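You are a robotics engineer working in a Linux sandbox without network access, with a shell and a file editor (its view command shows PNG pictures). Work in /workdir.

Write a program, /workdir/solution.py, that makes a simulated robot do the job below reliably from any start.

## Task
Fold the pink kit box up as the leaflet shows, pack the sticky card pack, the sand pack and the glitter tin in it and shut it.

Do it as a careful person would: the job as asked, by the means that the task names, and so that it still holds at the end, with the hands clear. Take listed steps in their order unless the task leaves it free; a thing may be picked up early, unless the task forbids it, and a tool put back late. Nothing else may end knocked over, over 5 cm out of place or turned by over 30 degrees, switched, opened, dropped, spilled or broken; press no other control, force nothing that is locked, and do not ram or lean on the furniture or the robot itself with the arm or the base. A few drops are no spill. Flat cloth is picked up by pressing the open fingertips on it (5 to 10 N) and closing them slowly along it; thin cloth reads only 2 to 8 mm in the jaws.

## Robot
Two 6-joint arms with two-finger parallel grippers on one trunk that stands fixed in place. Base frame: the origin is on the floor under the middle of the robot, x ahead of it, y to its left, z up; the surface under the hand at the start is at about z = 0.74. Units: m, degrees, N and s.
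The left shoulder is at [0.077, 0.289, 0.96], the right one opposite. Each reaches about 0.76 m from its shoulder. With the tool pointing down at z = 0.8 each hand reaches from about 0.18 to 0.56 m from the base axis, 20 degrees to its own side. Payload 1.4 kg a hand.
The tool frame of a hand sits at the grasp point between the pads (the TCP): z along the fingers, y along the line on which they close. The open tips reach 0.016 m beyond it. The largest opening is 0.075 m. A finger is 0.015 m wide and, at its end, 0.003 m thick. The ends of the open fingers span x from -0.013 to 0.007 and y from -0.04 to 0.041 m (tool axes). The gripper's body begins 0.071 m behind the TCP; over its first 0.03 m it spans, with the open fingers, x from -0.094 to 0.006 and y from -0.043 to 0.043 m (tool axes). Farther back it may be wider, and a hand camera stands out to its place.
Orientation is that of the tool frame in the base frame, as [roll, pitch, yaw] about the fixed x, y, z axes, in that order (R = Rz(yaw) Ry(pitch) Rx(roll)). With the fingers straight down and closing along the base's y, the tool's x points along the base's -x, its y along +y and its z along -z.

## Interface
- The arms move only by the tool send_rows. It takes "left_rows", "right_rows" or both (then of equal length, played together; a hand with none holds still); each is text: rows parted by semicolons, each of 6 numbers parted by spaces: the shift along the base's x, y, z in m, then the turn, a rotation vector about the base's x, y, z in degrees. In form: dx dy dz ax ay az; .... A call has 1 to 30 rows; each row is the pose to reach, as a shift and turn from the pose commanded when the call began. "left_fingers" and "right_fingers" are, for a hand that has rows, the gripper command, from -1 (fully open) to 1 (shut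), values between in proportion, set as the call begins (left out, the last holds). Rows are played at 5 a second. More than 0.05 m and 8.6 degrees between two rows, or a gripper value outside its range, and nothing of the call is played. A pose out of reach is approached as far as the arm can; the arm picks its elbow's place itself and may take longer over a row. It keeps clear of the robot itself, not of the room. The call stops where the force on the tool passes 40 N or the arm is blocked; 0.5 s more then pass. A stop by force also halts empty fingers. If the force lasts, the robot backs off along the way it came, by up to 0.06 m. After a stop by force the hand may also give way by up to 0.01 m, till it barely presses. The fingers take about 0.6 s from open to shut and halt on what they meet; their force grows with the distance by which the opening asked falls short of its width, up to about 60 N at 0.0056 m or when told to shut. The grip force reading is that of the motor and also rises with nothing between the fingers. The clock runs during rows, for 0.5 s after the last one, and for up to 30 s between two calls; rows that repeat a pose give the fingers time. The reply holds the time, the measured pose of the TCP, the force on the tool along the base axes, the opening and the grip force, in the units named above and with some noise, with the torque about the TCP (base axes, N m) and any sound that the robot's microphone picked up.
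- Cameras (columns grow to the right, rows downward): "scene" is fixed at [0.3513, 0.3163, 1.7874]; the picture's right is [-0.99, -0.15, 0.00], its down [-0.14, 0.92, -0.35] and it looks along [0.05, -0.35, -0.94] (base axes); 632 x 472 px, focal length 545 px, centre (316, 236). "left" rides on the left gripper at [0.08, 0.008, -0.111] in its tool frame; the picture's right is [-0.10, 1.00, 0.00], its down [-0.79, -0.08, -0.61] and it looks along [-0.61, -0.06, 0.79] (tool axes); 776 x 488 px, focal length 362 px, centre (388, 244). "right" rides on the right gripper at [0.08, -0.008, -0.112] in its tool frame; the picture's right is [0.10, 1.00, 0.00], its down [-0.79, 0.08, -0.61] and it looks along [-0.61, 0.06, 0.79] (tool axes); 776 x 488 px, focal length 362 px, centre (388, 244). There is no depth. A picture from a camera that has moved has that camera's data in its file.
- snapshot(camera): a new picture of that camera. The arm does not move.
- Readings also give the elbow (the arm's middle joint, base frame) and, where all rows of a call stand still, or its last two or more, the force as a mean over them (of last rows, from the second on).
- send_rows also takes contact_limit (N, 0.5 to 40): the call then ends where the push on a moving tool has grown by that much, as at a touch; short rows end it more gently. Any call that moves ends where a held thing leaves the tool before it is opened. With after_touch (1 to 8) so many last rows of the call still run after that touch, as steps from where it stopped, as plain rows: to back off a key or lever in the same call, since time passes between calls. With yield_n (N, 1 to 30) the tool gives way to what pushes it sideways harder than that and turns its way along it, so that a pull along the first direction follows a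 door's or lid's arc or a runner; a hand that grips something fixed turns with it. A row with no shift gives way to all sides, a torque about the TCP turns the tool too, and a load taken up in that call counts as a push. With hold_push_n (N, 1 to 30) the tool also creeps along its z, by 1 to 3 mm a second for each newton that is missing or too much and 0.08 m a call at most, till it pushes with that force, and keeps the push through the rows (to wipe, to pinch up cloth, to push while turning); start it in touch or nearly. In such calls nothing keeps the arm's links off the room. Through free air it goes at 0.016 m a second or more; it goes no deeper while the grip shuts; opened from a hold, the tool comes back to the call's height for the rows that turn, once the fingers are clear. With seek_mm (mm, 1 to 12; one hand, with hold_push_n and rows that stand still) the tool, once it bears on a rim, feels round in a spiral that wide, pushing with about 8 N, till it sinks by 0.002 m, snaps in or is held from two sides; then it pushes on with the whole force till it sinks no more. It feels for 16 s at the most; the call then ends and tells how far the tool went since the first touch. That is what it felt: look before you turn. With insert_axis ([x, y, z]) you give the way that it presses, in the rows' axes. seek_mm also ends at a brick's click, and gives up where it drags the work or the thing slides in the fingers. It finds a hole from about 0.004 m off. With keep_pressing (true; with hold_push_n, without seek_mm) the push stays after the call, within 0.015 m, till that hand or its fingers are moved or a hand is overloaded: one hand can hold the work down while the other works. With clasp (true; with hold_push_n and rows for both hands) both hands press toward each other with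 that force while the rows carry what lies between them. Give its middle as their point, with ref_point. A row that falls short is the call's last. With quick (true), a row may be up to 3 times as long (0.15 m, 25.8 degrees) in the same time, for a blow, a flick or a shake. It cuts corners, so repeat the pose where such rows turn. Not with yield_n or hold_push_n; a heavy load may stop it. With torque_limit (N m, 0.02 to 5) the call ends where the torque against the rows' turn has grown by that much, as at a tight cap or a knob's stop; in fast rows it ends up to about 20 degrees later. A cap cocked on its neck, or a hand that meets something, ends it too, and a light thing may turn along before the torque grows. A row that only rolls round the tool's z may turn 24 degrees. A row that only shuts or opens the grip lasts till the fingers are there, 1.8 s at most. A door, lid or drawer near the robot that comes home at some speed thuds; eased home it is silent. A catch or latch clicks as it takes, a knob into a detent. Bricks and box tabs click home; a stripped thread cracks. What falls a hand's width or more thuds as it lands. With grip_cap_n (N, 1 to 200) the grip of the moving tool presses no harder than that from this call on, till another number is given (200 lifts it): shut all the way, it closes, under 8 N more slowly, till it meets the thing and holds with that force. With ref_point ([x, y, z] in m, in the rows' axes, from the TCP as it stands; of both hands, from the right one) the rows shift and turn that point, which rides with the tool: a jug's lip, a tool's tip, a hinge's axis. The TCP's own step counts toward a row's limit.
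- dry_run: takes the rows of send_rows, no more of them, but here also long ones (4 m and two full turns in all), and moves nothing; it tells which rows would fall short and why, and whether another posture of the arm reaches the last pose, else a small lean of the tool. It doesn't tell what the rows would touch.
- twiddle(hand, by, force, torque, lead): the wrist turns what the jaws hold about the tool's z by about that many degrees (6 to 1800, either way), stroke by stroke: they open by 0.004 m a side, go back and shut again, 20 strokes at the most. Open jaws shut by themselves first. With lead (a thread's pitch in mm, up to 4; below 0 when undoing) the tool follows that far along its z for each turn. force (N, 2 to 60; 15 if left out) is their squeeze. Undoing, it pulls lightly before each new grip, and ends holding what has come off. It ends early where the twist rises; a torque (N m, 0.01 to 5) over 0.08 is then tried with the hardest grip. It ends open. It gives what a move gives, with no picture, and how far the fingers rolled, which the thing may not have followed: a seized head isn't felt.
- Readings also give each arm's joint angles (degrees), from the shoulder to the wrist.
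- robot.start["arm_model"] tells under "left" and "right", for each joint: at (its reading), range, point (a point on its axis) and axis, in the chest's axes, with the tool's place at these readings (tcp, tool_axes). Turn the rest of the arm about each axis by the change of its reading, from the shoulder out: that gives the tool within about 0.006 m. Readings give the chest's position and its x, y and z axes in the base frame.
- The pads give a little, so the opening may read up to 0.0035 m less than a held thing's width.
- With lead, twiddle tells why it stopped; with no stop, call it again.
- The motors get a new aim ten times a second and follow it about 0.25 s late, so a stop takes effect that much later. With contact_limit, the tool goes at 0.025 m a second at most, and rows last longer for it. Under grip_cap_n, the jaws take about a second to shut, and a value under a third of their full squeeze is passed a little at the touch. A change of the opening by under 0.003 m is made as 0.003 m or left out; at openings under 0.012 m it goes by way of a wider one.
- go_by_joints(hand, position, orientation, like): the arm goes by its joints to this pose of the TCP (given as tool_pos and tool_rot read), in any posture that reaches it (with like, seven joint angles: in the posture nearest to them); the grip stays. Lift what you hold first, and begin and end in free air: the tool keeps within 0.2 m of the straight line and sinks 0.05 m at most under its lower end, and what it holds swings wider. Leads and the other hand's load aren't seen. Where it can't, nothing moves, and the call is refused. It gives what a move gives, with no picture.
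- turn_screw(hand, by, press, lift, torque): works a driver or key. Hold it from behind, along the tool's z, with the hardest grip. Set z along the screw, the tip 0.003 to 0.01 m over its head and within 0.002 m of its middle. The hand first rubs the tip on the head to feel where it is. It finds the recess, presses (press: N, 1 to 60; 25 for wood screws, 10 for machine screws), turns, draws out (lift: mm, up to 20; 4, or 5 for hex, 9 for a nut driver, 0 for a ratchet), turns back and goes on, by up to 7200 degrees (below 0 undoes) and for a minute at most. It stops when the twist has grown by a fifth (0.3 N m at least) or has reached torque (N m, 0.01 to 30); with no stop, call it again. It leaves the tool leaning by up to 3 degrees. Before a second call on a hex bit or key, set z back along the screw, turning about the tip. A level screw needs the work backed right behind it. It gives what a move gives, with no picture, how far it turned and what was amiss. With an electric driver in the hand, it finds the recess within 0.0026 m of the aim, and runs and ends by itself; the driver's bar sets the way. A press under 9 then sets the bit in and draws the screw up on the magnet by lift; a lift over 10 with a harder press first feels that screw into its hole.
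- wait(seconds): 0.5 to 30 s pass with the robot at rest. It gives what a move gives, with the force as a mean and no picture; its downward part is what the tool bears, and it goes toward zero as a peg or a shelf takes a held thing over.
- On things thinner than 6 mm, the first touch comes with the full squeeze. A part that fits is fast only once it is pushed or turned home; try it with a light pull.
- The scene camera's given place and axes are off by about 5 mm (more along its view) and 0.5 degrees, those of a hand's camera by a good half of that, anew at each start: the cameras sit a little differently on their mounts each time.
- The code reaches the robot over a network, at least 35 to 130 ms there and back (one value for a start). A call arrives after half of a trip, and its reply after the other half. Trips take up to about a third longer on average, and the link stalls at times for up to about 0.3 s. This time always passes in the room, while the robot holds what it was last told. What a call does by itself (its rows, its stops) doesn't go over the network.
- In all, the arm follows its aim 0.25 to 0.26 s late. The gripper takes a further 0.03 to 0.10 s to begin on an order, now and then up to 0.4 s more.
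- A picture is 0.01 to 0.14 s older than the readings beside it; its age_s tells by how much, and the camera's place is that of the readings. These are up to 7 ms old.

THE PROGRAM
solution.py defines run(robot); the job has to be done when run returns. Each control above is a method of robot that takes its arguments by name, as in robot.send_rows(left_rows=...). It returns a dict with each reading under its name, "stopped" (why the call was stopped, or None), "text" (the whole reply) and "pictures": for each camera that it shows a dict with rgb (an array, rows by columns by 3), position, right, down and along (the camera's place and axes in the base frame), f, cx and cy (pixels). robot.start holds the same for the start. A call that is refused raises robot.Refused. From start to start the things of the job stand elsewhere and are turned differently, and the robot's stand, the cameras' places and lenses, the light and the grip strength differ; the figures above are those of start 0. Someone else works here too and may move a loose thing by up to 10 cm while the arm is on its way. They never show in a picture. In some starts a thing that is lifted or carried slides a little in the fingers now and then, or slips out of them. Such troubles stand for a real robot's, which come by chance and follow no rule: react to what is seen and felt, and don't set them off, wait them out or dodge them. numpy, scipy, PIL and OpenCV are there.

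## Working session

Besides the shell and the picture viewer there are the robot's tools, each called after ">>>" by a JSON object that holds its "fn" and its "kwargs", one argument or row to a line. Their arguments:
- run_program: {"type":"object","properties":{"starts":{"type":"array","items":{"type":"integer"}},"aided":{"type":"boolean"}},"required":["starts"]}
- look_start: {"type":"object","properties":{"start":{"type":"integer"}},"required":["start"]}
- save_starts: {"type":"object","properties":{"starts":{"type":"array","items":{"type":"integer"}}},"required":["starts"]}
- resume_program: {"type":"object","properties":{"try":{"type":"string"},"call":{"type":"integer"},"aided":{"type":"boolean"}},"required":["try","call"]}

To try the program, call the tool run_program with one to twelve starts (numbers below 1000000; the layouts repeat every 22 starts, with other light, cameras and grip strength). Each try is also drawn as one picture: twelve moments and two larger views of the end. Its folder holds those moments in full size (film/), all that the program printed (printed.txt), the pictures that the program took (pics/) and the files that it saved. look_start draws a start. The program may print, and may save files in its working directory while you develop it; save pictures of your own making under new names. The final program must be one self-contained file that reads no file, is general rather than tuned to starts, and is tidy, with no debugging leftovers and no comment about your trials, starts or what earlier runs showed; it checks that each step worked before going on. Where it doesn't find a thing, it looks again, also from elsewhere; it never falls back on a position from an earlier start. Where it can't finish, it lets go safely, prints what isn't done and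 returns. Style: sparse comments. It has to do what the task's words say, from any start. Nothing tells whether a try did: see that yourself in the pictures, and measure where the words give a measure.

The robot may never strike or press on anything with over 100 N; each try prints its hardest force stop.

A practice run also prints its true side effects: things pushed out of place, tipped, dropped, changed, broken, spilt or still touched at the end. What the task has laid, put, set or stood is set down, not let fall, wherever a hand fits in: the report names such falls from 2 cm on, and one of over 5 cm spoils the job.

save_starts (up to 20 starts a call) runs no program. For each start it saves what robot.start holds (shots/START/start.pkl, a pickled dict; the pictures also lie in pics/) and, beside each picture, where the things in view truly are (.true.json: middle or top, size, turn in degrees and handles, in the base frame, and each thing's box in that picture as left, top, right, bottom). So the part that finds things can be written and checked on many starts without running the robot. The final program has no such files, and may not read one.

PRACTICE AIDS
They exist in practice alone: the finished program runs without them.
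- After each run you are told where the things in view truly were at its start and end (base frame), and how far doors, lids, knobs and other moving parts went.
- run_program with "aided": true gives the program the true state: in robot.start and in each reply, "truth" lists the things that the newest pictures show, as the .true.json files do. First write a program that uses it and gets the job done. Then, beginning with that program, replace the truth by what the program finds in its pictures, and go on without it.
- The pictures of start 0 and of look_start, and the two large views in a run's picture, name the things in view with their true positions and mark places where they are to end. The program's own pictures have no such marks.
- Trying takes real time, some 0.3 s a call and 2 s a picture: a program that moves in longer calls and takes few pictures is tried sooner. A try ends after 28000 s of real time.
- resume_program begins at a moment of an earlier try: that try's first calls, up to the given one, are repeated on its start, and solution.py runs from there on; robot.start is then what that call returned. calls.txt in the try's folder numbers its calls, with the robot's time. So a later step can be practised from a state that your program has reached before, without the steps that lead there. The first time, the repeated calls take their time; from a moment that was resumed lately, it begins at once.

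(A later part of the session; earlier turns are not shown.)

>>> {"fn": "run_program", "kwargs": {
  "starts": [23,24,25,26,28,29,32,33,35,36,42,43],
  "aided": true
}}

```text
start 23: the program ran to its end; ended at 1027 s after 724 calls; force stops 0; side effects: none; picture: runs/083_start23/film.png
truly, at the start (base frame, m): pink kit box middle [0.416, -0.038, 0.741], turned -92.0 degrees; sticky card pack middle [0.37, -0.352, 0.748], turned 7.0 degrees; pink kit box inside top [0.417, -0.038, 0.743], turned -92.0 degrees; sand pack middle [0.609, 0.262, 0.749], turned 132.0 degrees; glitter tin middle [0.383, 0.231, 0.749], turned -76.0 degrees; pink kit box right front ear middle [0.319, -0.134, 0.741], turned to -0.0 degrees (shut 90.0, open 0.0); pink kit box front wall middle [0.324, -0.035, 0.741], turned to -0.0 degrees (shut 90.0, open 0.0); pink kit box right side middle [0.413, -0.137, 0.741], turned to -0.0 degrees (shut 90.0, open 0.0); pink kit box wall top middle [0.298, -0.035, 0.741], turned to -0.0 degrees (shut 90.0, open 0.0); pink kit box inner wall middle [0.273, -0.034, 0.741], turned to 0.0 degrees (shut 90.0, open 0.0); pink kit box left front ear middle [0.324, 0.064, 0.741], turned to -0.0 degrees (shut 90.0, open 0.0); pink kit box left side middle [0.419, 0.061, 0.741], turned to -0.0 degrees (shut 90.0, open 0.0); pink kit box left back ear middle [0.51, 0.058, 0.741], turned to 0.0 degrees (shut 90.0, open 0.0); pink kit box right back ear middle [0.504, -0.139, 0.741], turned to 0.0 degrees (shut 90.0, open 0.0); pink kit box back wall middle [0.507, -0.04, 0.741], turned to -0.0 degrees (shut 90.0, open 0.0); pink kit box left lid wing middle [0.599, 0.046, 0.741], turned to 0.0 degrees (shut 90.0, open 0.0)
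truly, at the end (base frame, m): pink kit box middle [0.412, -0.004, 0.741], turned -179.0 degrees; pink kit box inside top [0.412, -0.005, 0.743], turned -179.0 degrees; pink kit box right back ear middle [0.362, -0.071, 0.764], turned to 89.3 degrees (shut 90.0, open 0.0); pink kit box wall top middle [0.41, 0.062, 0.787], turned to 79.3 degrees (shut 90.0, open 0.0); pink kit box back wall middle [0.414, -0.074, 0.764], turned to 87.0 degrees (shut 90.0, open 0.0); pink kit box front wall middle [0.41, 0.066, 0.764], turned to 89.5 degrees (shut 90.0, open 0.0); pink kit box lid flap middle [0.41, 0.054, 0.773], turned to 88.1 degrees (shut 90.0, open 0.0); pink kit box inner wall middle [0.41, 0.059, 0.766], turned to 99.6 degrees (shut 90.0, open 0.0); pink kit box right lid wing middle [0.339, -0.009, 0.772], turned to 87.5 degrees (shut 90.0, open 0.0); pink kit box lid middle [0.412, -0.011, 0.789], turned to 91.1 degrees (shut 90.0, open 0.0); pink kit box right side middle [0.335, -0.005, 0.764], turned to 89.3 degrees (shut 90.0, open 0.0); pink kit box left side middle [0.489, -0.002, 0.764], turned to 89.3 degrees (shut 90.0, open 0.0)
truly, parts that move: pink kit box right front ear turns from 90 (shut) to 0 (open) degrees: -0 at the start, -31.2 to 142.6 on the way, 89.6 at the end; pink kit box front wall turns from 90 (shut) to 0 (open) degrees: -0 at the start, -0.2 to 90.6 on the way, 89.5 at the end; pink kit box right side turns from 90 (shut) to 0 (open) degrees: -0 at the start, -0 to 149.5 on the way, 89.3 at the end; pink kit box wall top turns from 90 (shut) to 0 (open) degrees: -0 at the start, -0 to 95.3 on the way, 79.3 at the end; pink kit box inner wall turns from 90 (shut) to 0 (open) degrees: 0 at the start, 0 to 110 on the way, 99.6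 at the end; pink kit box left front ear turns from 90 (shut) to 0 (open) degrees: -0 at the start, -31.9 to 150.5 on the way, 90.3 at the end; pink kit box left side turns from 90 (shut) to 0 (open) degrees: -0 at the start, -0 to 149.6 on the way, 89.3 at the end; pink kit box left back ear turns from 90 (shut) to 0 (open) degrees: 0 at the start, -32.5 to 161.9 on the way, 91.1 at the end

start 24: the program ran to its end; ended at 1016 s after 699 calls; force stops 0; side effects: none; picture: runs/083_start24/film.png
truly, at the start (base frame, m): pink kit box middle [0.457, 0.055, 0.741], turned -57.0 degrees; sticky card pack middle [0.555, -0.267, 0.748], turned -3.0 degrees; pink kit box inside top [0.458, 0.056, 0.743], turned -57.0 degrees; sand pack middle [0.287, 0.194, 0.749], turned 179.0 degrees; glitter tin middle [0.408, 0.306, 0.749], turned -127.0 degrees; pink kit box left side middle [0.403, 0.139, 0.741], turned to -0.0 degrees (shut 90.0, open 0.0); pink kit box left front ear middle [0.324, 0.088, 0.741], turned to -0.0 degrees (shut 90.0, open 0.0); pink kit box left back ear middle [0.48, 0.188, 0.741], turned to 0.0 degrees (shut 90.0, open 0.0); pink kit box inner wall middle [0.336, -0.022, 0.741], turned to 0.0 degrees (shut 90.0, open 0.0); pink kit box wall top middle [0.358, -0.008, 0.741], turned to -0.0 degrees (shut 90.0, open 0.0); pink kit box front wall middle [0.38, 0.006, 0.741], turned to -0.0 degrees (shut 90.0, open 0.0); pink kit box right front ear middle [0.431, -0.079, 0.741], turned to -0.0 degrees (shut 90.0, open 0.0); pink kit box left lid wing middle [0.561, 0.228, 0.741], turned to 0.0 degrees (shut 90.0, open 0.0); pink kit box back wall middle [0.534, 0.105, 0.741], turned to -0.0 degrees (shut 90.0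, open 0.0); pink kit box lid middle [0.607, 0.152, 0.741], turned to 0.0 degrees (shut 90.0, open 0.0); pink kit box right side middle [0.511, -0.028, 0.741], turned to -0.0 degrees (shut 90.0, open 0.0)
truly, at the end (base frame, m): pink kit box inside top [0.417, -0.002, 0.743], turned -179.0 degrees; pink kit box wall top middle [0.415, 0.066, 0.787], turned to 79.1 degrees (shut 90.0, open 0.0); pink kit box back wall middle [0.418, -0.071, 0.764], turned to 87.0 degrees (shut 90.0, open 0.0); pink kit box front wall middle [0.415, 0.069, 0.764], turned to 89.5 degrees (shut 90.0, open 0.0); pink kit box lid flap middle [0.415, 0.057, 0.772], turned to 87.8 degrees (shut 90.0, open 0.0); pink kit box inner wall middle [0.415, 0.062, 0.766], turned to 99.9 degrees (shut 90.0, open 0.0); pink kit box right lid wing middle [0.344, -0.006, 0.771], turned to 87.5 degrees (shut 90.0, open 0.0); pink kit box lid middle [0.417, -0.008, 0.788], turned to 91.5 degrees (shut 90.0, open 0.0); pink kit box right side middle [0.34, -0.002, 0.764], turned to 89.3 degrees (shut 90.0, open 0.0); pink kit box left side middle [0.493, 0.001, 0.764], turned to 89.3 degrees (shut 90.0, open 0.0)
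truly, parts that move: pink kit box left side turns from 90 (shut) to 0 (open) degrees: -0 at the start, -0 to 149.3 on the way, 89.3 at the end; pink kit box left front ear turns from 90 (shut) to 0 (open) degrees: -0 at the start, -30.4 to 145.6 on the way, 89.6 at the end; pink kit box left back ear turns from 90 (shut) to 0 (open) degrees: 0 at the start, -30.9 to 161.9 on the way, 91.4 at the end; pink kit box inner wall turns from 90 (shut) to 0 (open) degrees: 0 at the start, 0 to 110.2 on the way, 99.9 at the end; pink kit box wall top turns from 90 (shut) to 0 (open) degrees: -0 at the start, -0 to 94.4 on the way, 79.1 at the end; pink kit box front wall turns from 90 (shut) to 0 (open) degrees: -0 at the start, -0 to 90.7 on the way, 89.5 at the end; pink kit box right front ear turns from 90 (shut) to 0 (open) degrees: -0 at the start, -27.8 to 140.4 on the way, 89.6 at the end; pink kit box left lid wing turns from 90 (shut) to 0 (open) degrees: 0 at the start, 0 to 154.2 on the way, 87.6 at the end

start 25: the program ran to its end; ended at 1014 s after 708 calls; force stops 0; side effects: none; picture: runs/083_start25/film.png
truly, at the start (base frame, m): pink kit box middle [0.337, -0.063, 0.741], turned -117.0 degrees; sticky card pack middle [0.31, -0.341, 0.748], turned -173.0 degrees; pink kit box inside top [0.339, -0.063, 0.743], turned -117.0 degrees; sand pack middle [0.358, 0.359, 0.749], turned 105.0 degrees; glitter tin middle [0.582, 0.167, 0.749], turned 111.0 degrees; pink kit box right side middle [0.292, -0.151, 0.741], turned to -0.0 degrees (shut 90.0, open 0.0); pink kit box right back ear middle [0.373, -0.192, 0.741], turned to 0.0 degrees (shut 90.0, open 0.0); pink kit box right front ear middle [0.208, -0.107, 0.741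], turned to -0.0 degrees (shut 90.0, open 0.0); pink kit box back wall middle [0.419, -0.105, 0.741], turned to -0.0 degrees (shut 90.0, open 0.0); pink kit box front wall middle [0.256, -0.02, 0.741], turned to -0.0 degrees (shut 90.0, open 0.0); pink kit box wall top middle [0.233, -0.009, 0.741], turned to -0.0 degrees (shut 90.0, open 0.0); pink kit box left front ear middle [0.299, 0.069, 0.741], turned to -0.0 degrees (shut 90.0, open 0.0); pink kit box inner wall middle [0.21, 0.003, 0.741], turned to 0.0 degrees (shut 90.0, open 0.0); pink kit box left side middle [0.383, 0.026, 0.741], turned to -0.0 degrees (shut 90.0, open 0.0); pink kit box right lid wing middle [0.458, -0.225, 0.741], turned to 0.0 degrees (shut 90.0, open 0.0); pink kit box lid middle [0.496, -0.144, 0.741], turned to 0.0 degrees (shut 90.0, open 0.0)
truly, at the end (base frame, m): pink kit box inside top [0.42, -0.007, 0.743], turned -179.0 degrees; pink kit box wall top middle [0.419, 0.061, 0.787], turned to 80.6 degrees (shut 90.0, open 0.0); pink kit box back wall middle [0.421, -0.074, 0.764], turned to 89.6 degrees (shut 90.0, open 0.0); pink kit box front wall middle [0.419, 0.064, 0.764], turned to 89.4 degrees (shut 90.0, open 0.0); pink kit box inner wall middle [0.419, 0.057, 0.765], turned to 98.3 degrees (shut 90.0, open 0.0); pink kit box lid flap middle [0.419, 0.054, 0.764], turned to 87.9 degrees (shut 90.0, open 0.0); pink kit box right lid wing middle [0.347, -0.009, 0.768], turned to 87.6 degrees (shut 90.0, open 0.0); pink kit box lid middle [0.42, -0.01, 0.784], turned to 92.2 degrees (shut 90.0, open 0.0); pink kit box right side middle [0.343, -0.006, 0.764], turned to 89.3 degrees (shut 90.0, open 0.0); pink kit box left side middle [0.496, -0.004, 0.764], turned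 to 89.4 degrees (shut 90.0, open 0.0)
truly, parts that move: pink kit box right side turns from 90 (shut) to 0 (open) degrees: -0 at the start, -0 to 148.8 on the way, 89.3 at the end; pink kit box right back ear turns from 90 (shut) to 0 (open) degrees: 0 at the start, -29.2 to 156.4 on the way, 90.4 at the end; pink kit box right front ear turns from 90 (shut) to 0 (open) degrees: -0 at the start, -28.6 to 135.1 on the way, 89.6 at the end; pink kit box back wall turns from 90 (shut) to 0 (open) degrees: -0 at the start, -0.7 to 90.6 on the way, 89.6 at the end; pink kit box front wall turns from 90 (shut) to 0 (open) degrees: -0 at the start, -0 to 90.7 on the way, 89.4 at the end; pink kit box wall top turns from 90 (shut) to 0 (open) degrees: -0 at the start, -0 to 96.5 on the way, 80.6 at the end; pink kit box left front ear turns from 90 (shut) to 0 (open) degrees: -0 at the start, -31.2 to 146.1 on the way, 89.6 at the end; pink kit box inner wall turns from 90 (shut) to 0 (open) degrees: 0 at the start, 0 to 110.2 on the way, 98.3 at the end

start 26: the program ran to its end; ended at 1112 s after 768 calls; force stops 1, the hardest at 40 N; side effects: none; picture: runs/083_start26/film.png
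truly, at the start (base frame, m): pink kit box middle [0.506, -0.074, 0.741], turned -25.0 degrees; sticky card pack middle [0.385, -0.335, 0.748], turned 134.0 degrees; pink kit box inside top [0.507, -0.073, 0.743], turned -25.0 degrees; sand pack middle [0.618, 0.318, 0.749], turned 172.0 degrees; glitter tin middle [0.529, 0.271, 0.749], turned -115.0 degrees; pink kit box left front ear middle [0.376, -0.117, 0.741], turned to -0.0 degrees (shut 90.0, open 0.0); pink kit box left side middle [0.417, -0.032, 0.741], turned to -0.0 degrees (shut 90.0, open 0.0); pink kit box front wall middle [0.467, -0.157, 0.741], turned to -0.0 degrees (shut 90.0, open 0.0); pink kit box wall top middle [0.456, -0.18, 0.741], turned to -0.0 degrees (shut 90.0, open 0.0); pink kit box inner wall middle [0.445, -0.203, 0.741], turned to 0.0 degrees (shut 90.0, open 0.0); pink kit box left back ear middle [0.456, 0.051, 0.741], turned to 0.0 degrees (shut 90.0, open 0.0); pink kit box left lid wing middle [0.504, 0.128, 0.741], turned to 0.0 degrees (shut 90.0, open 0.0); pink kit box back wall middle [0.546, 0.009, 0.741], turned to -0.0 degrees (shut 90.0, open 0.0); pink kit box right front ear middle [0.555, -0.202, 0.741], turned to -0.0 degrees (shut 90.0, open 0.0); pink kit box right side middle [0.596, -0.117, 0.741], turned to -0.0 degrees (shut 90.0, open 0.0); pink kit box lid middle [0.583, 0.087, 0.741], turned to 0.0 degrees (shut 90.0, open 0.0)
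truly, at the end (base frame, m): pink kit box middle [0.414, -0.009, 0.741], turned -180.0 degrees; pink kit box inside top [0.414, -0.01, 0.743], turned -180.0 degrees; pink kit box wall top middle [0.413, 0.057, 0.787], turned to 82.1 degrees (shut 90.0, open 0.0); pink kit box back wall middle [0.414, -0.079, 0.764], turned to 86.9 degrees (shut 90.0, open 0.0); pink kit box front wall middle [0.413, 0.061, 0.764], turned to 89.4 degrees (shut 90.0, open 0.0); pink kit box lid flap middle [0.413, 0.049, 0.774], turned to 88.6 degrees (shut 90.0, open 0.0); pink kit box inner wall middle [0.413, 0.054, 0.765], turned to 96.9 degrees (shut 90.0, open 0.0); pink kit box right lid wing middle [0.341, -0.013, 0.773], turned to 87.4 degrees (shut 90.0, open 0.0); pink kit box lid middle [0.414, -0.016, 0.789], turned to 90.4 degrees (shut 90.0, open 0.0); pink kit box right side middle [0.337, -0.009, 0.764], turned to 89.1 degrees (shut 90.0, open 0.0); pink kit box left side middle [0.491, -0.008, 0.764], turned to 89.2 degrees (shut 90.0, open 0.0)
truly, parts that move: pink kit box left front ear turns from 90 (shut) to 0 (open) degrees: -0 at the start, -32.7 to 151.2 on the way, 89.6 at the end; pink kit box left side turns from 90 (shut) to 0 (open) degrees: -0 at the start, -0 to 149.8 on the way, 89.2 at the end; pink kit box front wall turns from 90 (shut) to 0 (open) degrees: -0 at the start, -0 to 90.6 on the way, 89.4 at the end; pink kit box wall top turns from 90 (shut) to 0 (open) degrees: -0 at the start, -0 to 95.3 on the way, 82.1 at the end; pink kit box inner wall turns from 90 (shut) to 0 (open) degrees: 0 at the start, 0 to 103.9 on the way, 96.9 at the end; pink kit box left back ear turns from 90 (shut) to 0 (open) degrees: 0 at the start, -33.3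 to 163.6 on the way, 91.4 at the end; pink kit box left lid wing turns from 90 (shut) to 0 (open) degrees: 0 at the start, 0 to 154.3 on the way, 87.5 at the end; pink kit box back wall turns from 90 (shut) to 0 (open) degrees: -0 at the start, -0.9 to 90.6 on the way, 86.9 at the end

start 28: the program ran to its end; ended at 659 s after 460 calls; force stops 1, the hardest at 40 N; side effects: none; picture: runs/083_start28/film.png
truly, at the start (base frame, m): pink kit box middle [0.474, -0.116, 0.741], turned -41.0 degrees; sticky card pack middle [0.48, -0.355, 0.748], turned 121.0 degrees; pink kit box inside top [0.475, -0.115, 0.743], turned -41.0 degrees; sand pack middle [0.592, 0.297, 0.749], turned -63.0 degrees; glitter tin middle [0.394, 0.239, 0.749], turned 86.0 degrees; pink kit box wall top middle [0.397, -0.205, 0.741], turned to -0.0 degrees (shut 90.0, open 0.0); pink kit box inner wall middle [0.381, -0.224, 0.741], turned to 0.0 degrees (shut 90.0, open 0.0); pink kit box left front ear middle [0.338, -0.123, 0.741], turned to -0.0 degrees (shut 90.0, open 0.0); pink kit box front wall middle [0.414, -0.185, 0.741], turned to -0.0 degrees (shut 90.0, open 0.0); pink kit box left side middle [0.399, -0.051, 0.741], turned to -0.0 degrees (shut 90.0, open 0.0); pink kit box right front ear middle [0.488, -0.252, 0.741], turned to -0.0 degrees (shut 90.0, open 0.0); pink kit box right side middle [0.549, -0.181, 0.741], turned to -0.0 degrees (shut 90.0, open 0.0); pink kit box left back ear middle [0.459, 0.018, 0.741], turned to 0.0 degrees (shut 90.0, open 0.0); pink kit box back wall middle [0.534, -0.046, 0.741], turned to -0.0 degrees (shut 90.0, open 0.0); pink kit box right back ear middle [0.609, -0.111, 0.741], turned to 0.0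 degrees (shut 90.0, open 0.0); pink kit box lid middle [0.591, 0.019, 0.741], turned to 0.0 degrees (shut 90.0, open 0.0)
truly, at the end (base frame, m): pink kit box middle [0.422, -0.021, 0.742], turned 178.0 degrees; sticky card pack middle [0.451, -0.462, 0.748], turned 121.0 degrees; pink kit box inside top [0.422, -0.022, 0.743], turned 178.0 degrees; sand pack middle [0.41, 0.379, 0.749], turned -62.0 degrees; glitter tin middle [0.301, 0.391, 0.749], turned 84.0 degrees; pink kit box lid flap middle [0.414, -0.281, 0.742], turned to 0.0 degrees (shut 90.0, open 0.0); pink kit box right lid wing middle [0.328, -0.199, 0.742], turned to 0.7 degrees (shut 90.0, open 0.0); pink kit box lid middle [0.417, -0.199, 0.742], turned to -0.0 degrees (shut 90.0, open 0.0); pink kit box right back ear middle [0.367, -0.084, 0.765], turned to 92.0 degrees (shut 90.0, open 0.0); pink kit box left lid wing middle [0.505, -0.204, 0.742], turned to 1.3 degrees (shut 90.0, open 0.0); pink kit box back wall middle [0.419, -0.112, 0.742], turned to 0.0 degrees (shut 90.0, open 0.0); pink kit box wall top middle [0.425, 0.075, 0.78], turned to 52.0 degrees (shut 90.0, open 0.0); pink kit box inner wall middle [0.424, 0.053, 0.788], turned to 64.9 degrees (shut 90.0, open 0.0); pink kit box right front ear middle [0.374, 0.049, 0.766], turned to 84.4 degrees (shut 90.0, open 0.0); pink kit box left back ear middle [0.472, -0.087, 0.765], turned to 91.2 degrees (shut 90.0, open 0.0); pink kit box front wall middle [0.424, 0.062, 0.759], turned to 51.7 degrees (shut 90.0, open 0.0)
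truly, parts that move: pink kit box wall top turns from 90 (shut) to 0 (open) degrees: -0 at the start, -0 to 93 on the way, 52 at the end; pink kit box inner wall turns from 90 (shut) to 0 (open) degrees: 0 at the start, 0 to 110.8 on the way, 64.9 at the end; pink kit box left front ear turns from 90 (shut) to 0 (open) degrees: -0 at the start, -33.1 to 147.2 on the way, 84.4 at the end; pink kit box front wall turns from 90 (shut) to 0 (open) degrees: -0 at the start, -0.5 to 90.6 on the way, 51.7 at the end; pink kit box left side turns from 90 (shut) to 0 (open) degrees: -0 at the start, -0 to 149.9 on the way, 86.4 at the end; pink kit box right front ear turns from 90 (shut) to 0 (open) degrees: -0 at the start, -29.5 to 143.1 on the way, 84.4 at the end; pink kit box right side turns from 90 (shut) to 0 (open) degrees: -0 at the start, -0 to 149 on the way, 86.4 at the end; pink kit box left back ear turns from 90 (shut) to 0 (open) degrees: 0 at the start, -33.7 to 161.2 on the way, 91.2 at the end

start 29: the program ran to its end; ended at 344 s after 231 calls; force stops 0; side effects: none; picture: runs/083_start29/film.png
truly, at the start (base frame, m): pink kit box middle [0.505, -0.118, 0.741], turned -10.0 degrees; sticky card pack middle [0.493, -0.405, 0.748], turned -63.0 degrees; pink kit box inside top [0.505, -0.116, 0.743], turned -10.0 degrees; sand pack middle [0.333, 0.137, 0.749], turned 91.0 degrees; glitter tin middle [0.612, 0.231, 0.749], turned 137.0 degrees; pink kit box left front ear middle [0.391, -0.193, 0.741], turned to -0.0 degrees (shut 90.0, open 0.0); pink kit box wall top middle [0.484, -0.234, 0.741], turned to -0.0 degrees (shut 90.0, open 0.0); pink kit box inner wall middle [0.479, -0.259, 0.741], turned to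 0.0 degrees (shut 90.0, open 0.0); pink kit box left side middle [0.408, -0.1, 0.741], turned to -0.0 degrees (shut 90.0, open 0.0); pink kit box front wall middle [0.489, -0.208, 0.741], turned to -0.0 degrees (shut 90.0, open 0.0); pink kit box left back ear middle [0.424, -0.01, 0.741], turned to 0.0 degrees (shut 90.0, open 0.0); pink kit box right front ear middle [0.585, -0.228, 0.741], turned to -0.0 degrees (shut 90.0, open 0.0); pink kit box back wall middle [0.522, -0.028, 0.741], turned to -0.0 degrees (shut 90.0, open 0.0); pink kit box right side middle [0.603, -0.136, 0.741], turned to -0.0 degrees (shut 90.0, open 0.0); pink kit box left lid wing middle [0.45, 0.076, 0.741], turned to 0.0 degrees (shut 90.0, open 0.0); pink kit box right back ear middle [0.619, -0.046, 0.741], turned to 0.0 degrees (shut 90.0, open 0.0)
truly, at the end (base frame, m): pink kit box middle [0.379, -0.142, 0.742], turned -42.0 degrees; sticky card pack middle [0.443, -0.469, 0.748], turned -63.0 degrees; pink kit box inside top [0.38, -0.141, 0.743], turned -42.0 degrees; sand pack middle [0.41, 0.375, 0.749], turned 90.0 degrees; glitter tin middle [0.445, 0.482, 0.749], turned 137.0 degrees; pink kit box right front ear middle [0.387, -0.275, 0.756], turned to 0.0 degrees (shut 90.0, open 0.0); pink kit box inner wall middle [0.284, -0.249, 0.743], turned to -0.0 degrees (shut 90.0, open 0.0); pink kit box wall top middle [0.301, -0.23, 0.742], turned to -0.0 degrees (shut 90.0, open 0.0); pink kit box front wall middle [0.318, -0.21, 0.742], turned to 0.9 degrees (shut 90.0, open 0.0); pink kit box right side middle [0.45, -0.204, 0.756], turned to 39.0 degrees (shut 90.0, open 0.0); pink kit box left front ear middle [0.243, -0.147, 0.748], turned to 0.0 degrees (shut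 90.0, open 0.0); pink kit box left side middle [0.306, -0.077, 0.748], turned to 16.6 degrees (shut 90.0, open 0.0); pink kit box right back ear middle [0.51, -0.136, 0.756], turned to 0.0 degrees (shut 90.0, open 0.0); pink kit box back wall middle [0.44, -0.073, 0.742], turned to -0.0 degrees (shut 90.0, open 0.0); pink kit box left lid wing middle [0.433, 0.052, 0.742], turned to 1.4 degrees (shut 90.0, open 0.0); pink kit box left back ear middle [0.367, -0.009, 0.748], turned to 0.9 degrees (shut 90.0, open 0.0)
truly, parts that move: pink kit box left front ear turns from 90 (shut) to 0 (open) degrees: -0 at the start, -0 to -0 on the way, 0 at the end; pink kit box wall top turns from 90 (shut) to 0 (open) degrees: -0 at the start, -0 to -0 on the way, -0 at the end; pink kit box inner wall turns from 90 (shut) to 0 (open) degrees: 0 at the start, 0 to 0 on the way, -0 at the end; pink kit box left side turns from 90 (shut) to 0 (open) degrees: -0 at the start, -0 to 35 on the way, 16.6 at the end; pink kit box front wall turns from 90 (shut) to 0 (open) degrees: -0 at the start, -0 to 2.3 on the way, 0.9 at the end; pink kit box left back ear turns from 90 (shut) to 0 (open) degrees: 0 at the start, 0 to 0.9 on the way, 0.9 at the end; pink kit box right front ear turns from 90 (shut) to 0 (open) degrees: -0 at the start, -0 to -0 on the way, 0 at the end; pink kit box back wall turns from 90 (shut) to 0 (open) degrees: -0 at the start, -0 to 9.9 on the way, -0 at the end

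start 32: the program ran to its end; ended at 1037 s after 728 calls; force stops 0; side effects: none; picture: runs/083_start32/film.png
truly, at the start (base frame, m): pink kit box middle [0.395, -0.048, 0.741], turned 69.0 degrees; sticky card pack middle [0.284, -0.226, 0.748], turned 124.0 degrees; pink kit box inside top [0.393, -0.048, 0.743], turned 69.0 degrees; sand pack middle [0.308, 0.267, 0.749], turned -37.0 degrees; glitter tin middle [0.645, 0.271, 0.749], turned -159.0 degrees; pink kit box right lid wing middle [0.259, 0.1, 0.741], turned to 0.0 degrees (shut 90.0, open 0.0); pink kit box left back ear middle [0.274, -0.107, 0.741], turned to 0.0 degrees (shut 90.0, open 0.0); pink kit box right back ear middle [0.346, 0.077, 0.741], turned to 0.0 degrees (shut 90.0, open 0.0); pink kit box left side middle [0.359, -0.141, 0.741], turned to -0.0 degrees (shut 90.0, open 0.0); pink kit box back wall middle [0.31, -0.015, 0.741], turned to -0.0 degrees (shut 90.0, open 0.0); pink kit box left lid wing middle [0.194, -0.065, 0.741], turned to 0.0 degrees (shut 90.0, open 0.0); pink kit box lid middle [0.229, 0.017, 0.741], turned to -0.0 degrees (shut 90.0, open 0.0); pink kit box right side middle [0.431, 0.044, 0.741], turned to -0.0 degrees (shut 90.0, open 0.0); pink kit box left front ear middle [0.447, -0.175, 0.741], turned to -0.0 degrees (shut 90.0, open 0.0); pink kit box front wall middle [0.481, -0.082, 0.741], turned to -0.0 degrees (shut 90.0, open 0.0); pink kit box lid flap middle [0.153, 0.047, 0.741], turned to -0.0 degrees (shut 90.0, open 0.0)
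truly, at the end (base frame, m): pink kit box wall top middle [0.412, 0.064, 0.787], turned to 79.9 degrees (shut 90.0, open 0.0); pink kit box back wall middle [0.414, -0.071, 0.764], turned to 90.3 degrees (shut 90.0, open 0.0); pink kit box front wall middle [0.412, 0.068, 0.764], turned to 89.4 degrees (shut 90.0, open 0.0); pink kit box inner wall middle [0.412, 0.06, 0.765], turned to 99.0 degrees (shut 90.0, open 0.0); pink kit box right lid wing middle [0.34, -0.005, 0.768], turned to 87.5 degrees (shut 90.0, open 0.0); pink kit box lid middle [0.413, -0.006, 0.785], turned to 90.7 degrees (shut 90.0, open 0.0); pink kit box right side middle [0.336, -0.003, 0.764], turned to 89.2 degrees (shut 90.0, open 0.0); pink kit box left side middle [0.49, -0.001, 0.764], turned to 89.2 degrees (shut 90.0, open 0.0)
truly, parts that move: pink kit box right lid wing turns from 90 (shut) to 0 (open) degrees: 0 at the start, 0 to 153.6 on the way, 87.5 at the end; pink kit box left back ear turns from 90 (shut) to 0 (open) degrees: 0 at the start, -32.6 to 161.1 on the way, 90.4 at the end; pink kit box right back ear turns from 90 (shut) to 0 (open) degrees: 0 at the start, -30.6 to 161.4 on the way, 90.1 at the end; pink kit box left side turns from 90 (shut) to 0 (open) degrees: -0 at the start, -0 to 149.6 on the way, 89.2 at the end; pink kit box back wall turns from 90 (shut) to 0 (open) degrees: -0 at the start, -1.2 to 90.6 on the way, 90.3 at the end; pink kit box left lid wing turns from 90 (shut) to 0 (open) degrees: 0 at the start, 0 to 154 on the way, 87.5 at the end; pink kit box lid turns from 90 (shut) to 0 (open) degrees: -0 at the start, -0.3 to 90.7 on the way, 90.7 at the end; pink kit box right side turns from 90 (shut) to 0 (open) degrees: -0 at the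 start, -0 to 149.2 on the way, 89.2 at the end

start 33: the program ran to its end; ended at 1074 s after 770 calls; force stops 0; side effects: none; picture: runs/083_start33/film.png
truly, at the start (base frame, m): pink kit box middle [0.396, -0.165, 0.741], turned 69.0 degrees; sticky card pack middle [0.274, -0.375, 0.748], turned 80.0 degrees; pink kit box inside top [0.394, -0.164, 0.743], turned 69.0 degrees; sand pack middle [0.57, 0.288, 0.749], turned -148.0 degrees; glitter tin middle [0.389, 0.078, 0.749], turned -154.0 degrees; pink kit box left back ear middle [0.276, -0.225, 0.741], turned to 0.0 degrees (shut 90.0, open 0.0); pink kit box left side middle [0.361, -0.257, 0.741], turned to -0.0 degrees (shut 90.0, open 0.0); pink kit box back wall middle [0.31, -0.132, 0.741], turned to -0.0 degrees (shut 90.0, open 0.0); pink kit box left lid wing middle [0.195, -0.183, 0.741], turned to 0.0 degrees (shut 90.0, open 0.0); pink kit box left front ear middle [0.449, -0.291, 0.741], turned to -0.0 degrees (shut 90.0, open 0.0); pink kit box lid middle [0.229, -0.101, 0.741], turned to -0.0 degrees (shut 90.0, open 0.0); pink kit box front wall middle [0.482, -0.197, 0.741], turned to -0.0 degrees (shut 90.0, open 0.0); pink kit box wall top middle [0.506, -0.207, 0.741], turned to -0.0 degrees (shut 90.0, open 0.0); pink kit box right back ear middle [0.346, -0.04, 0.741], turned to 0.0 degrees (shut 90.0, open 0.0); pink kit box right side middle [0.431, -0.072, 0.741], turned to -0.0 degrees (shut 90.0, open 0.0); pink kit box inner wall middle [0.53, -0.216, 0.741], turned to 0.0 degrees (shut 90.0, open 0.0)
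truly, at the end (base frame, m): pink kit box inside top [0.405, 0.0, 0.743], turned 180.0 degrees; pink kit box wall top middle [0.406, 0.068, 0.787], turned to 79.5 degrees (shut 90.0, open 0.0); pink kit box back wall middle [0.405, -0.067, 0.764], turned to 90.4 degrees (shut 90.0, open 0.0); pink kit box front wall middle [0.406, 0.071, 0.764], turned to 89.5 degrees (shut 90.0, open 0.0); pink kit box inner wall middle [0.406, 0.064, 0.766], turned to 99.4 degrees (shut 90.0, open 0.0); pink kit box lid flap middle [0.406, 0.061, 0.765], turned to 89.2 degrees (shut 90.0, open 0.0); pink kit box lid middle [0.405, -0.003, 0.785], turned to 91.1 degrees (shut 90.0, open 0.0); pink kit box right lid wing middle [0.333, 0.0, 0.768], turned to 87.5 degrees (shut 90.0, open 0.0); pink kit box right side middle [0.329, 0.002, 0.764], turned to 89.2 degrees (shut 90.0, open 0.0); pink kit box left side middle [0.482, 0.001, 0.764], turned to 89.3 degrees (shut 90.0, open 0.0)
truly, parts that move: pink kit box left back ear turns from 90 (shut) to 0 (open) degrees: 0 at the start, -32.9 to 161.9 on the way, 91 at the end; pink kit box left side turns from 90 (shut) to 0 (open) degrees: -0 at the start, -0 to 149.7 on the way, 89.3 at the end; pink kit box back wall turns from 90 (shut) to 0 (open) degrees: -0 at the start, -0.9 to 90.6 on the way, 90.4 at the end; pink kit box left lid wing turns from 90 (shut) to 0 (open) degrees: 0 at the start, 0 to 153.6 on the way, 87.5 at the end; pink kit box left front ear turns from 90 (shut) to 0 (open) degrees: -0 at the start, -32.3 to 146 on the way, 89.6 at the end; pink kit box lid turns from 90 (shut) to 0 (open) degrees: -0 at the start, -0.6 to 91.1 on the way, 91.1 at the end; pink kit box front wall turns from 90 (shut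) to 0 (open) degrees: -0 at the start, -0 to 90.7 on the way, 89.5 at the end; pink kit box wall top turns from 90 (shut) to 0 (open) degrees: -0 at the start, -0 to 95.4 on the way, 79.5 at the end

start 35: the program ran to its end; ended at 1122 s after 763 calls; force stops 0; side effects: none; picture: runs/083_start35/film.png
truly, at the start (base frame, m): pink kit box middle [0.397, -0.122, 0.741], turned 29.0 degrees; sticky card pack middle [0.344, -0.379, 0.748], turned -118.0 degrees; pink kit box inside top [0.397, -0.12, 0.743], turned 29.0 degrees; sand pack middle [0.558, 0.171, 0.749], turned 156.0 degrees; glitter tin middle [0.424, 0.172, 0.749], turned 86.0 degrees; pink kit box left front ear middle [0.357, -0.253, 0.741], turned to -0.0 degrees (shut 90.0, open 0.0); pink kit box left side middle [0.311, -0.17, 0.741], turned to -0.0 degrees (shut 90.0, open 0.0); pink kit box front wall middle [0.442, -0.202, 0.741], turned to -0.0 degrees (shut 90.0, open 0.0); pink kit box wall top middle [0.455, -0.224, 0.741], turned to -0.0 degrees (shut 90.0, open 0.0); pink kit box inner wall middle [0.468, -0.247, 0.741], turned to 0.0 degrees (shut 90.0, open 0.0); pink kit box left back ear middle [0.267, -0.091, 0.741], turned to 0.0 degrees (shut 90.0, open 0.0); pink kit box back wall middle [0.353, -0.042, 0.741], turned to -0.0 degrees (shut 90.0, open 0.0); pink kit box right front ear middle [0.53, -0.156, 0.741], turned to -0.0 degrees (shut 90.0, open 0.0); pink kit box right side middle [0.484, -0.073, 0.741], turned to -0.0 degrees (shut 90.0, open 0.0); pink kit box left lid wing middle [0.231, -0.008, 0.741], turned to 0.0 degrees (shut 90.0, open 0.0); pink kit box right back ear middle [0.439, 0.006, 0.741], turned to 0.0 degrees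 (shut 90.0, open 0.0)
truly, at the end (base frame, m): pink kit box inside top [0.416, -0.005, 0.743], turned -178.0 degrees; pink kit box wall top middle [0.414, 0.062, 0.787], turned to 81.0 degrees (shut 90.0, open 0.0); pink kit box back wall middle [0.418, -0.073, 0.764], turned to 89.7 degrees (shut 90.0, open 0.0); pink kit box front wall middle [0.414, 0.066, 0.764], turned to 89.4 degrees (shut 90.0, open 0.0); pink kit box inner wall middle [0.414, 0.058, 0.765], turned to 98.0 degrees (shut 90.0, open 0.0); pink kit box right lid wing middle [0.344, -0.008, 0.769], turned to 87.5 degrees (shut 90.0, open 0.0); pink kit box lid middle [0.416, -0.009, 0.786], turned to 90.9 degrees (shut 90.0, open 0.0); pink kit box right side middle [0.339, -0.006, 0.764], turned to 89.1 degrees (shut 90.0, open 0.0); pink kit box left side middle [0.493, -0.002, 0.764], turned to 89.1 degrees (shut 90.0, open 0.0)
truly, parts that move: pink kit box left front ear turns from 90 (shut) to 0 (open) degrees: -0 at the start, -32.8 to 145.3 on the way, 89.6 at the end; pink kit box left side turns from 90 (shut) to 0 (open) degrees: -0 at the start, -0 to 149.9 on the way, 89.1 at the end; pink kit box front wall turns from 90 (shut) to 0 (open) degrees: -0 at the start, -0 to 90.7 on the way, 89.4 at the end; pink kit box wall top turns from 90 (shut) to 0 (open) degrees: -0 at the start, -0 to 96.9 on the way, 81 at the end; pink kit box inner wall turns from 90 (shut) to 0 (open) degrees: 0 at the start, 0 to 106 on the way, 98 at the end; pink kit box left back ear turns from 90 (shut) to 0 (open) degrees: 0 at the start, -33.3 to 161.3 on the way, 90.8 at the end; pink kit box back wall turns from 90 (shut) to 0 (open) degrees: -0 at the start, -0.8 to 90.6 on the way, 89.7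 at the end; pink kit box right front ear turns from 90 (shut) to 0 (open) degrees: -0 at the start, -28 to 136.9 on the way, 89.6 at the end

start 36: the program ran to its end; ended at 1020 s after 669 calls; force stops 0; side effects: none; picture: runs/083_start36/film.png
truly, at the start (base frame, m): pink kit box middle [0.481, 0.011, 0.741], turned -132.0 degrees; sticky card pack middle [0.416, -0.276, 0.748], turned -107.0 degrees; pink kit box inside top [0.482, 0.01, 0.743], turned -132.0 degrees; sand pack middle [0.563, 0.223, 0.749], turned -113.0 degrees; glitter tin middle [0.612, 0.354, 0.749], turned 155.0 degrees; pink kit box right lid wing middle [0.556, -0.176, 0.741], turned to 0.0 degrees (shut 90.0, open 0.0); pink kit box right back ear middle [0.482, -0.124, 0.741], turned to 0.0 degrees (shut 90.0, open 0.0)
truly, at the end (base frame, m): pink kit box inside top [0.411, -0.008, 0.743], turned 179.0 degrees; pink kit box back wall middle [0.41, -0.076, 0.764], turned to 89.0 degrees (shut 90.0, open 0.0); pink kit box wall top middle [0.412, 0.059, 0.787], turned to 80.2 degrees (shut 90.0, open 0.0); pink kit box front wall middle [0.412, 0.063, 0.764], turned to 89.4 degrees (shut 90.0, open 0.0); pink kit box inner wall middle [0.412, 0.056, 0.765], turned to 98.8 degrees (shut 90.0, open 0.0); pink kit box lid middle [0.411, -0.012, 0.786], turned to 91.9 degrees (shut 90.0, open 0.0); pink kit box right lid wing middle [0.338, -0.009, 0.769], turned to 87.5 degrees (shut 90.0, open 0.0); pink kit box right side middle [0.334, -0.006, 0.764], turned to 89.2 degrees (shut 90.0, open 0.0); pink kit box left side middle [0.488, -0.008, 0.764], turned to 89.2 degrees (shut 90.0, open 0.0)
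truly, parts that move: pink kit box right lid wing turns from 90 (shut) to 0 (open) degrees: 0 at the start, 0 to 153.4 on the way, 87.5 at the end; pink kit box right back ear turns from 90 (shut) to 0 (open) degrees: 0 at the start, -31.6 to 162.8 on the way, 91.2 at the end; pink kit box wall top turns from 90 (shut) to 0 (open) degrees: -0 at the start, -0 to 95.4 on the way, 80.2 at the end; pink kit box inner wall turns from 90 (shut) to 0 (open) degrees: 0 at the start, 0 to 105.2 on the way, 98.8 at the end; pink kit box front wall turns from 90 (shut) to 0 (open) degrees: -0 at the start, -0 to 90.6 on the way, 89.4 at the end; pink kit box right front ear turns from 90 (shut) to 0 (open) degrees: -0 at the start, -31.1 to 147.6 on the way, 89.6 at the end; pink kit box right side turns from 90 (shut) to 0 (open) degrees: -0 at the start, -0 to 149.5 on the way, 89.2 at the end; pink kit box left front ear turns from 90 (shut) to 0 (open) degrees: -0 at the start, -32.8 to 148.2 on the way, 90.6 at the end

start 42: the program ran to its end; ended at 1114 s after 707 calls; force stops 0; side effects: none; picture: runs/083_start42/film.png
truly, at the start (base frame, m): pink kit box middle [0.417, -0.015, 0.741], turned 107.0 degrees; sticky card pack middle [0.363, -0.315, 0.748], turned -85.0 degrees; pink kit box inside top [0.415, -0.015, 0.743], turned 107.0 degrees; sand pack middle [0.249, 0.199, 0.749], turned -101.0 degrees; glitter tin middle [0.417, 0.258, 0.749], turned -19.0 degrees; pink kit box left back ear middle [0.359, -0.136, 0.741], turned to 0.0 degrees (shut 90.0, open 0.0); pink kit box left lid wing middle [0.27, -0.153, 0.741], turned to 0.0 degrees (shut 90.0, open 0.0); pink kit box back wall middle [0.329, -0.042, 0.741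], turned to -0.0 degrees (shut 90.0, open 0.0); pink kit box lid middle [0.247, -0.067, 0.741], turned to 0.0 degrees (shut 90.0, open 0.0); pink kit box left side middle [0.446, -0.109, 0.741], turned to -0.0 degrees (shut 90.0, open 0.0); pink kit box right back ear middle [0.301, 0.053, 0.741], turned to 0.0 degrees (shut 90.0, open 0.0); pink kit box right side middle [0.388, 0.08, 0.741], turned to -0.0 degrees (shut 90.0, open 0.0); pink kit box lid flap middle [0.168, -0.092, 0.741], turned to 0.0 degrees (shut 90.0, open 0.0); pink kit box right lid wing middle [0.218, 0.017, 0.741], turned to 0.0 degrees (shut 90.0, open 0.0); pink kit box right front ear middle [0.478, 0.108, 0.741], turned to -0.0 degrees (shut 90.0, open 0.0); pink kit box left front ear middle [0.536, -0.081, 0.741], turned to -0.0 degrees (shut 90.0, open 0.0)
truly, at the end (base frame, m): pink kit box inside top [0.407, -0.011, 0.743], turned -180.0 degrees; pink kit box back wall middle [0.408, -0.079, 0.764], turned to 87.2 degrees (shut 90.0, open 0.0); pink kit box wall top middle [0.407, 0.057, 0.787], turned to 80.3 degrees (shut 90.0, open 0.0); pink kit box front wall middle [0.407, 0.06, 0.764], turned to 89.4 degrees (shut 90.0, open 0.0); pink kit box inner wall middle [0.407, 0.053, 0.765], turned to 98.7 degrees (shut 90.0, open 0.0); pink kit box lid flap middle [0.407, 0.049, 0.766], turned to 85.9 degrees (shut 90.0, open 0.0); pink kit box lid middle [0.407, -0.016, 0.785], turned to 93.7 degrees (shut 90.0, open 0.0); pink kit box right lid wing middle [0.335, -0.014, 0.769], turned to 87.6 degrees (shut 90.0, open 0.0); pink kit box right side middle [0.33, -0.01, 0.764], turned to 89.3 degrees (shut 90.0, open 0.0); pink kit box left side middle [0.484, -0.008, 0.764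], turned to 89.3 degrees (shut 90.0, open 0.0)
truly, parts that move: pink kit box left back ear turns from 90 (shut) to 0 (open) degrees: 0 at the start, -33.4 to 163.3 on the way, 89.3 at the end; pink kit box left lid wing turns from 90 (shut) to 0 (open) degrees: 0 at the start, 0 to 153.9 on the way, 87.7 at the end; pink kit box back wall turns from 90 (shut) to 0 (open) degrees: -0 at the start, -0.8 to 90.6 on the way, 87.2 at the end; pink kit box lid turns from 90 (shut) to 0 (open) degrees: 0 at the start, -3.4 to 93.7 on the way, 93.7 at the end; pink kit box left side turns from 90 (shut) to 0 (open) degrees: -0 at the start, -0 to 149.8 on the way, 89.3 at the end; pink kit box right back ear turns from 90 (shut) to 0 (open) degrees: 0 at the start, -32.2 to 161.9 on the way, 89.4 at the end; pink kit box right side turns from 90 (shut) to 0 (open) degrees: -0 at the start, -0 to 149.6 on the way, 89.3 at the end; pink kit box lid flap turns from 90 (shut) to 0 (open) degrees: 0 at the start, -14.1 to 122.2 on the way, 85.9 at the end

start 43: the program ran to its end; ended at 661 s after 448 calls; force stops 0; side effects: none; picture: runs/083_start43/film.png
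truly, at the start (base frame, m): pink kit box middle [0.31, -0.125, 0.741], turned -78.0 degrees; sticky card pack middle [0.353, -0.371, 0.748], turned -47.0 degrees; pink kit box inside top [0.312, -0.124, 0.743], turned -78.0 degrees; sand pack middle [0.407, 0.087, 0.749], turned 9.0 degrees; glitter tin middle [0.265, 0.144, 0.749], turned 59.0 degrees; pink kit box right side middle [0.33, -0.222, 0.741], turned to -0.0 degrees (shut 90.0, open 0.0); pink kit box left side middle [0.29, -0.028, 0.741], turned to 0.0 degrees (shut 90.0, open 0.0); pink kit box right back ear middle [0.419, -0.203, 0.741], turned to 0.0 degrees (shut 90.0, open 0.0); pink kit box left front ear middle [0.198, -0.047, 0.741], turned to -0.0 degrees (shut 90.0, open 0.0); pink kit box left back ear middle [0.38, -0.01, 0.741], turned to 0.0 degrees (shut 90.0, open 0.0); pink kit box right front ear middle [0.238, -0.241, 0.741], turned to -0.0 degrees (shut 90.0, open 0.0); pink kit box back wall middle [0.4, -0.106, 0.741], turned to -0.0 degrees (shut 90.0, open 0.0); pink kit box right lid wing middle [0.505, -0.176, 0.741], turned to 0.0 degrees (shut 90.0, open 0.0); pink kit box front wall middle [0.22, -0.143, 0.741], turned to -0.0 degrees (shut 90.0, open 0.0); pink kit box wall top middle [0.195, -0.148, 0.741], turned to -0.0 degrees (shut 90.0, open 0.0); pink kit box left lid wing middle [0.47, -0.001, 0.741], turned to 0.0 degrees (shut 90.0, open 0.0)
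truly, at the end (base frame, m): pink kit box middle [0.426, -0.018, 0.742], turned 179.0 degrees; sticky card pack middle [0.346, -0.449, 0.748], turned -47.0 degrees; pink kit box inside top [0.426, -0.02, 0.743], turned 179.0 degrees; sand pack middle [0.409, 0.385, 0.749], turned 9.0 degrees; glitter tin middle [0.297, 0.393, 0.749], turned 59.0 degrees; pink kit box lid flap middle [0.423, -0.279, 0.741], turned to -0.0 degrees (shut 90.0, open 0.0); pink kit box right lid wing middle [0.335, -0.199, 0.742], turned to 0.6 degrees (shut 90.0, open 0.0); pink kit box lid middle [0.424, -0.197, 0.741], turned to 0.0 degrees (shut 90.0, open 0.0); pink kit box right back ear middle [0.373, -0.083, 0.765], turned to 91.1 degrees (shut 90.0, open 0.0); pink kit box left lid wing middle [0.513, -0.2, 0.742], turned to 1.3 degrees (shut 90.0, open 0.0); pink kit box back wall middle [0.425, -0.11, 0.742], turned to -0.0 degrees (shut 90.0, open 0.0); pink kit box wall top middle [0.426, 0.048, 0.788], turned to 70.5 degrees (shut 90.0, open 0.0); pink kit box left back ear middle [0.477, -0.084, 0.765], turned to 91.8 degrees (shut 90.0, open 0.0); pink kit box front wall middle [0.426, 0.051, 0.764], turned to 89.5 degrees (shut 90.0, open 0.0); pink kit box inner wall middle [0.426, 0.043, 0.767], turned to 105.5 degrees (shut 90.0, open 0.0); pink kit box right side middle [0.349, -0.018, 0.764], turned to 88.2 degrees (shut 90.0, open 0.0)
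truly, parts that move: pink kit box right side turns from 90 (shut) to 0 (open) degrees: -0 at the start, -0 to 149.5 on the way, 88.2 at the end; pink kit box left side turns from 90 (shut) to 0 (open) degrees: 0 at the start, 0 to 149.9 on the way, 88.2 at the end; pink kit box right back ear turns from 90 (shut) to 0 (open) degrees: 0 at the start, -31.9 to 161 on the way, 91.1 at the end; pink kit box left front ear turns from 90 (shut) to 0 (open) degrees: -0 at the start, -32.9 to 150 on the way, 89.6 at the end; pink kit box left back ear turns from 90 (shut) to 0 (open) degrees: 0 at the start, -33.5 to 162.8 on the way, 91.8 at the end; pink kit box right front ear turns from 90 (shut) to 0 (open) degrees: -0 at the start, -31.3 to 140.8 on the way, 89.6 at the end; pink kit box back wall turns from 90 (shut) to 0 (open) degrees: -0 at the start, -0.6 to 10 on the way, -0 at the end; pink kit box right lid wing turns from 90 (shut) to 0 (open) degrees: 0 at the start, 0 to 0.6 on the way, 0.6 at the end
```

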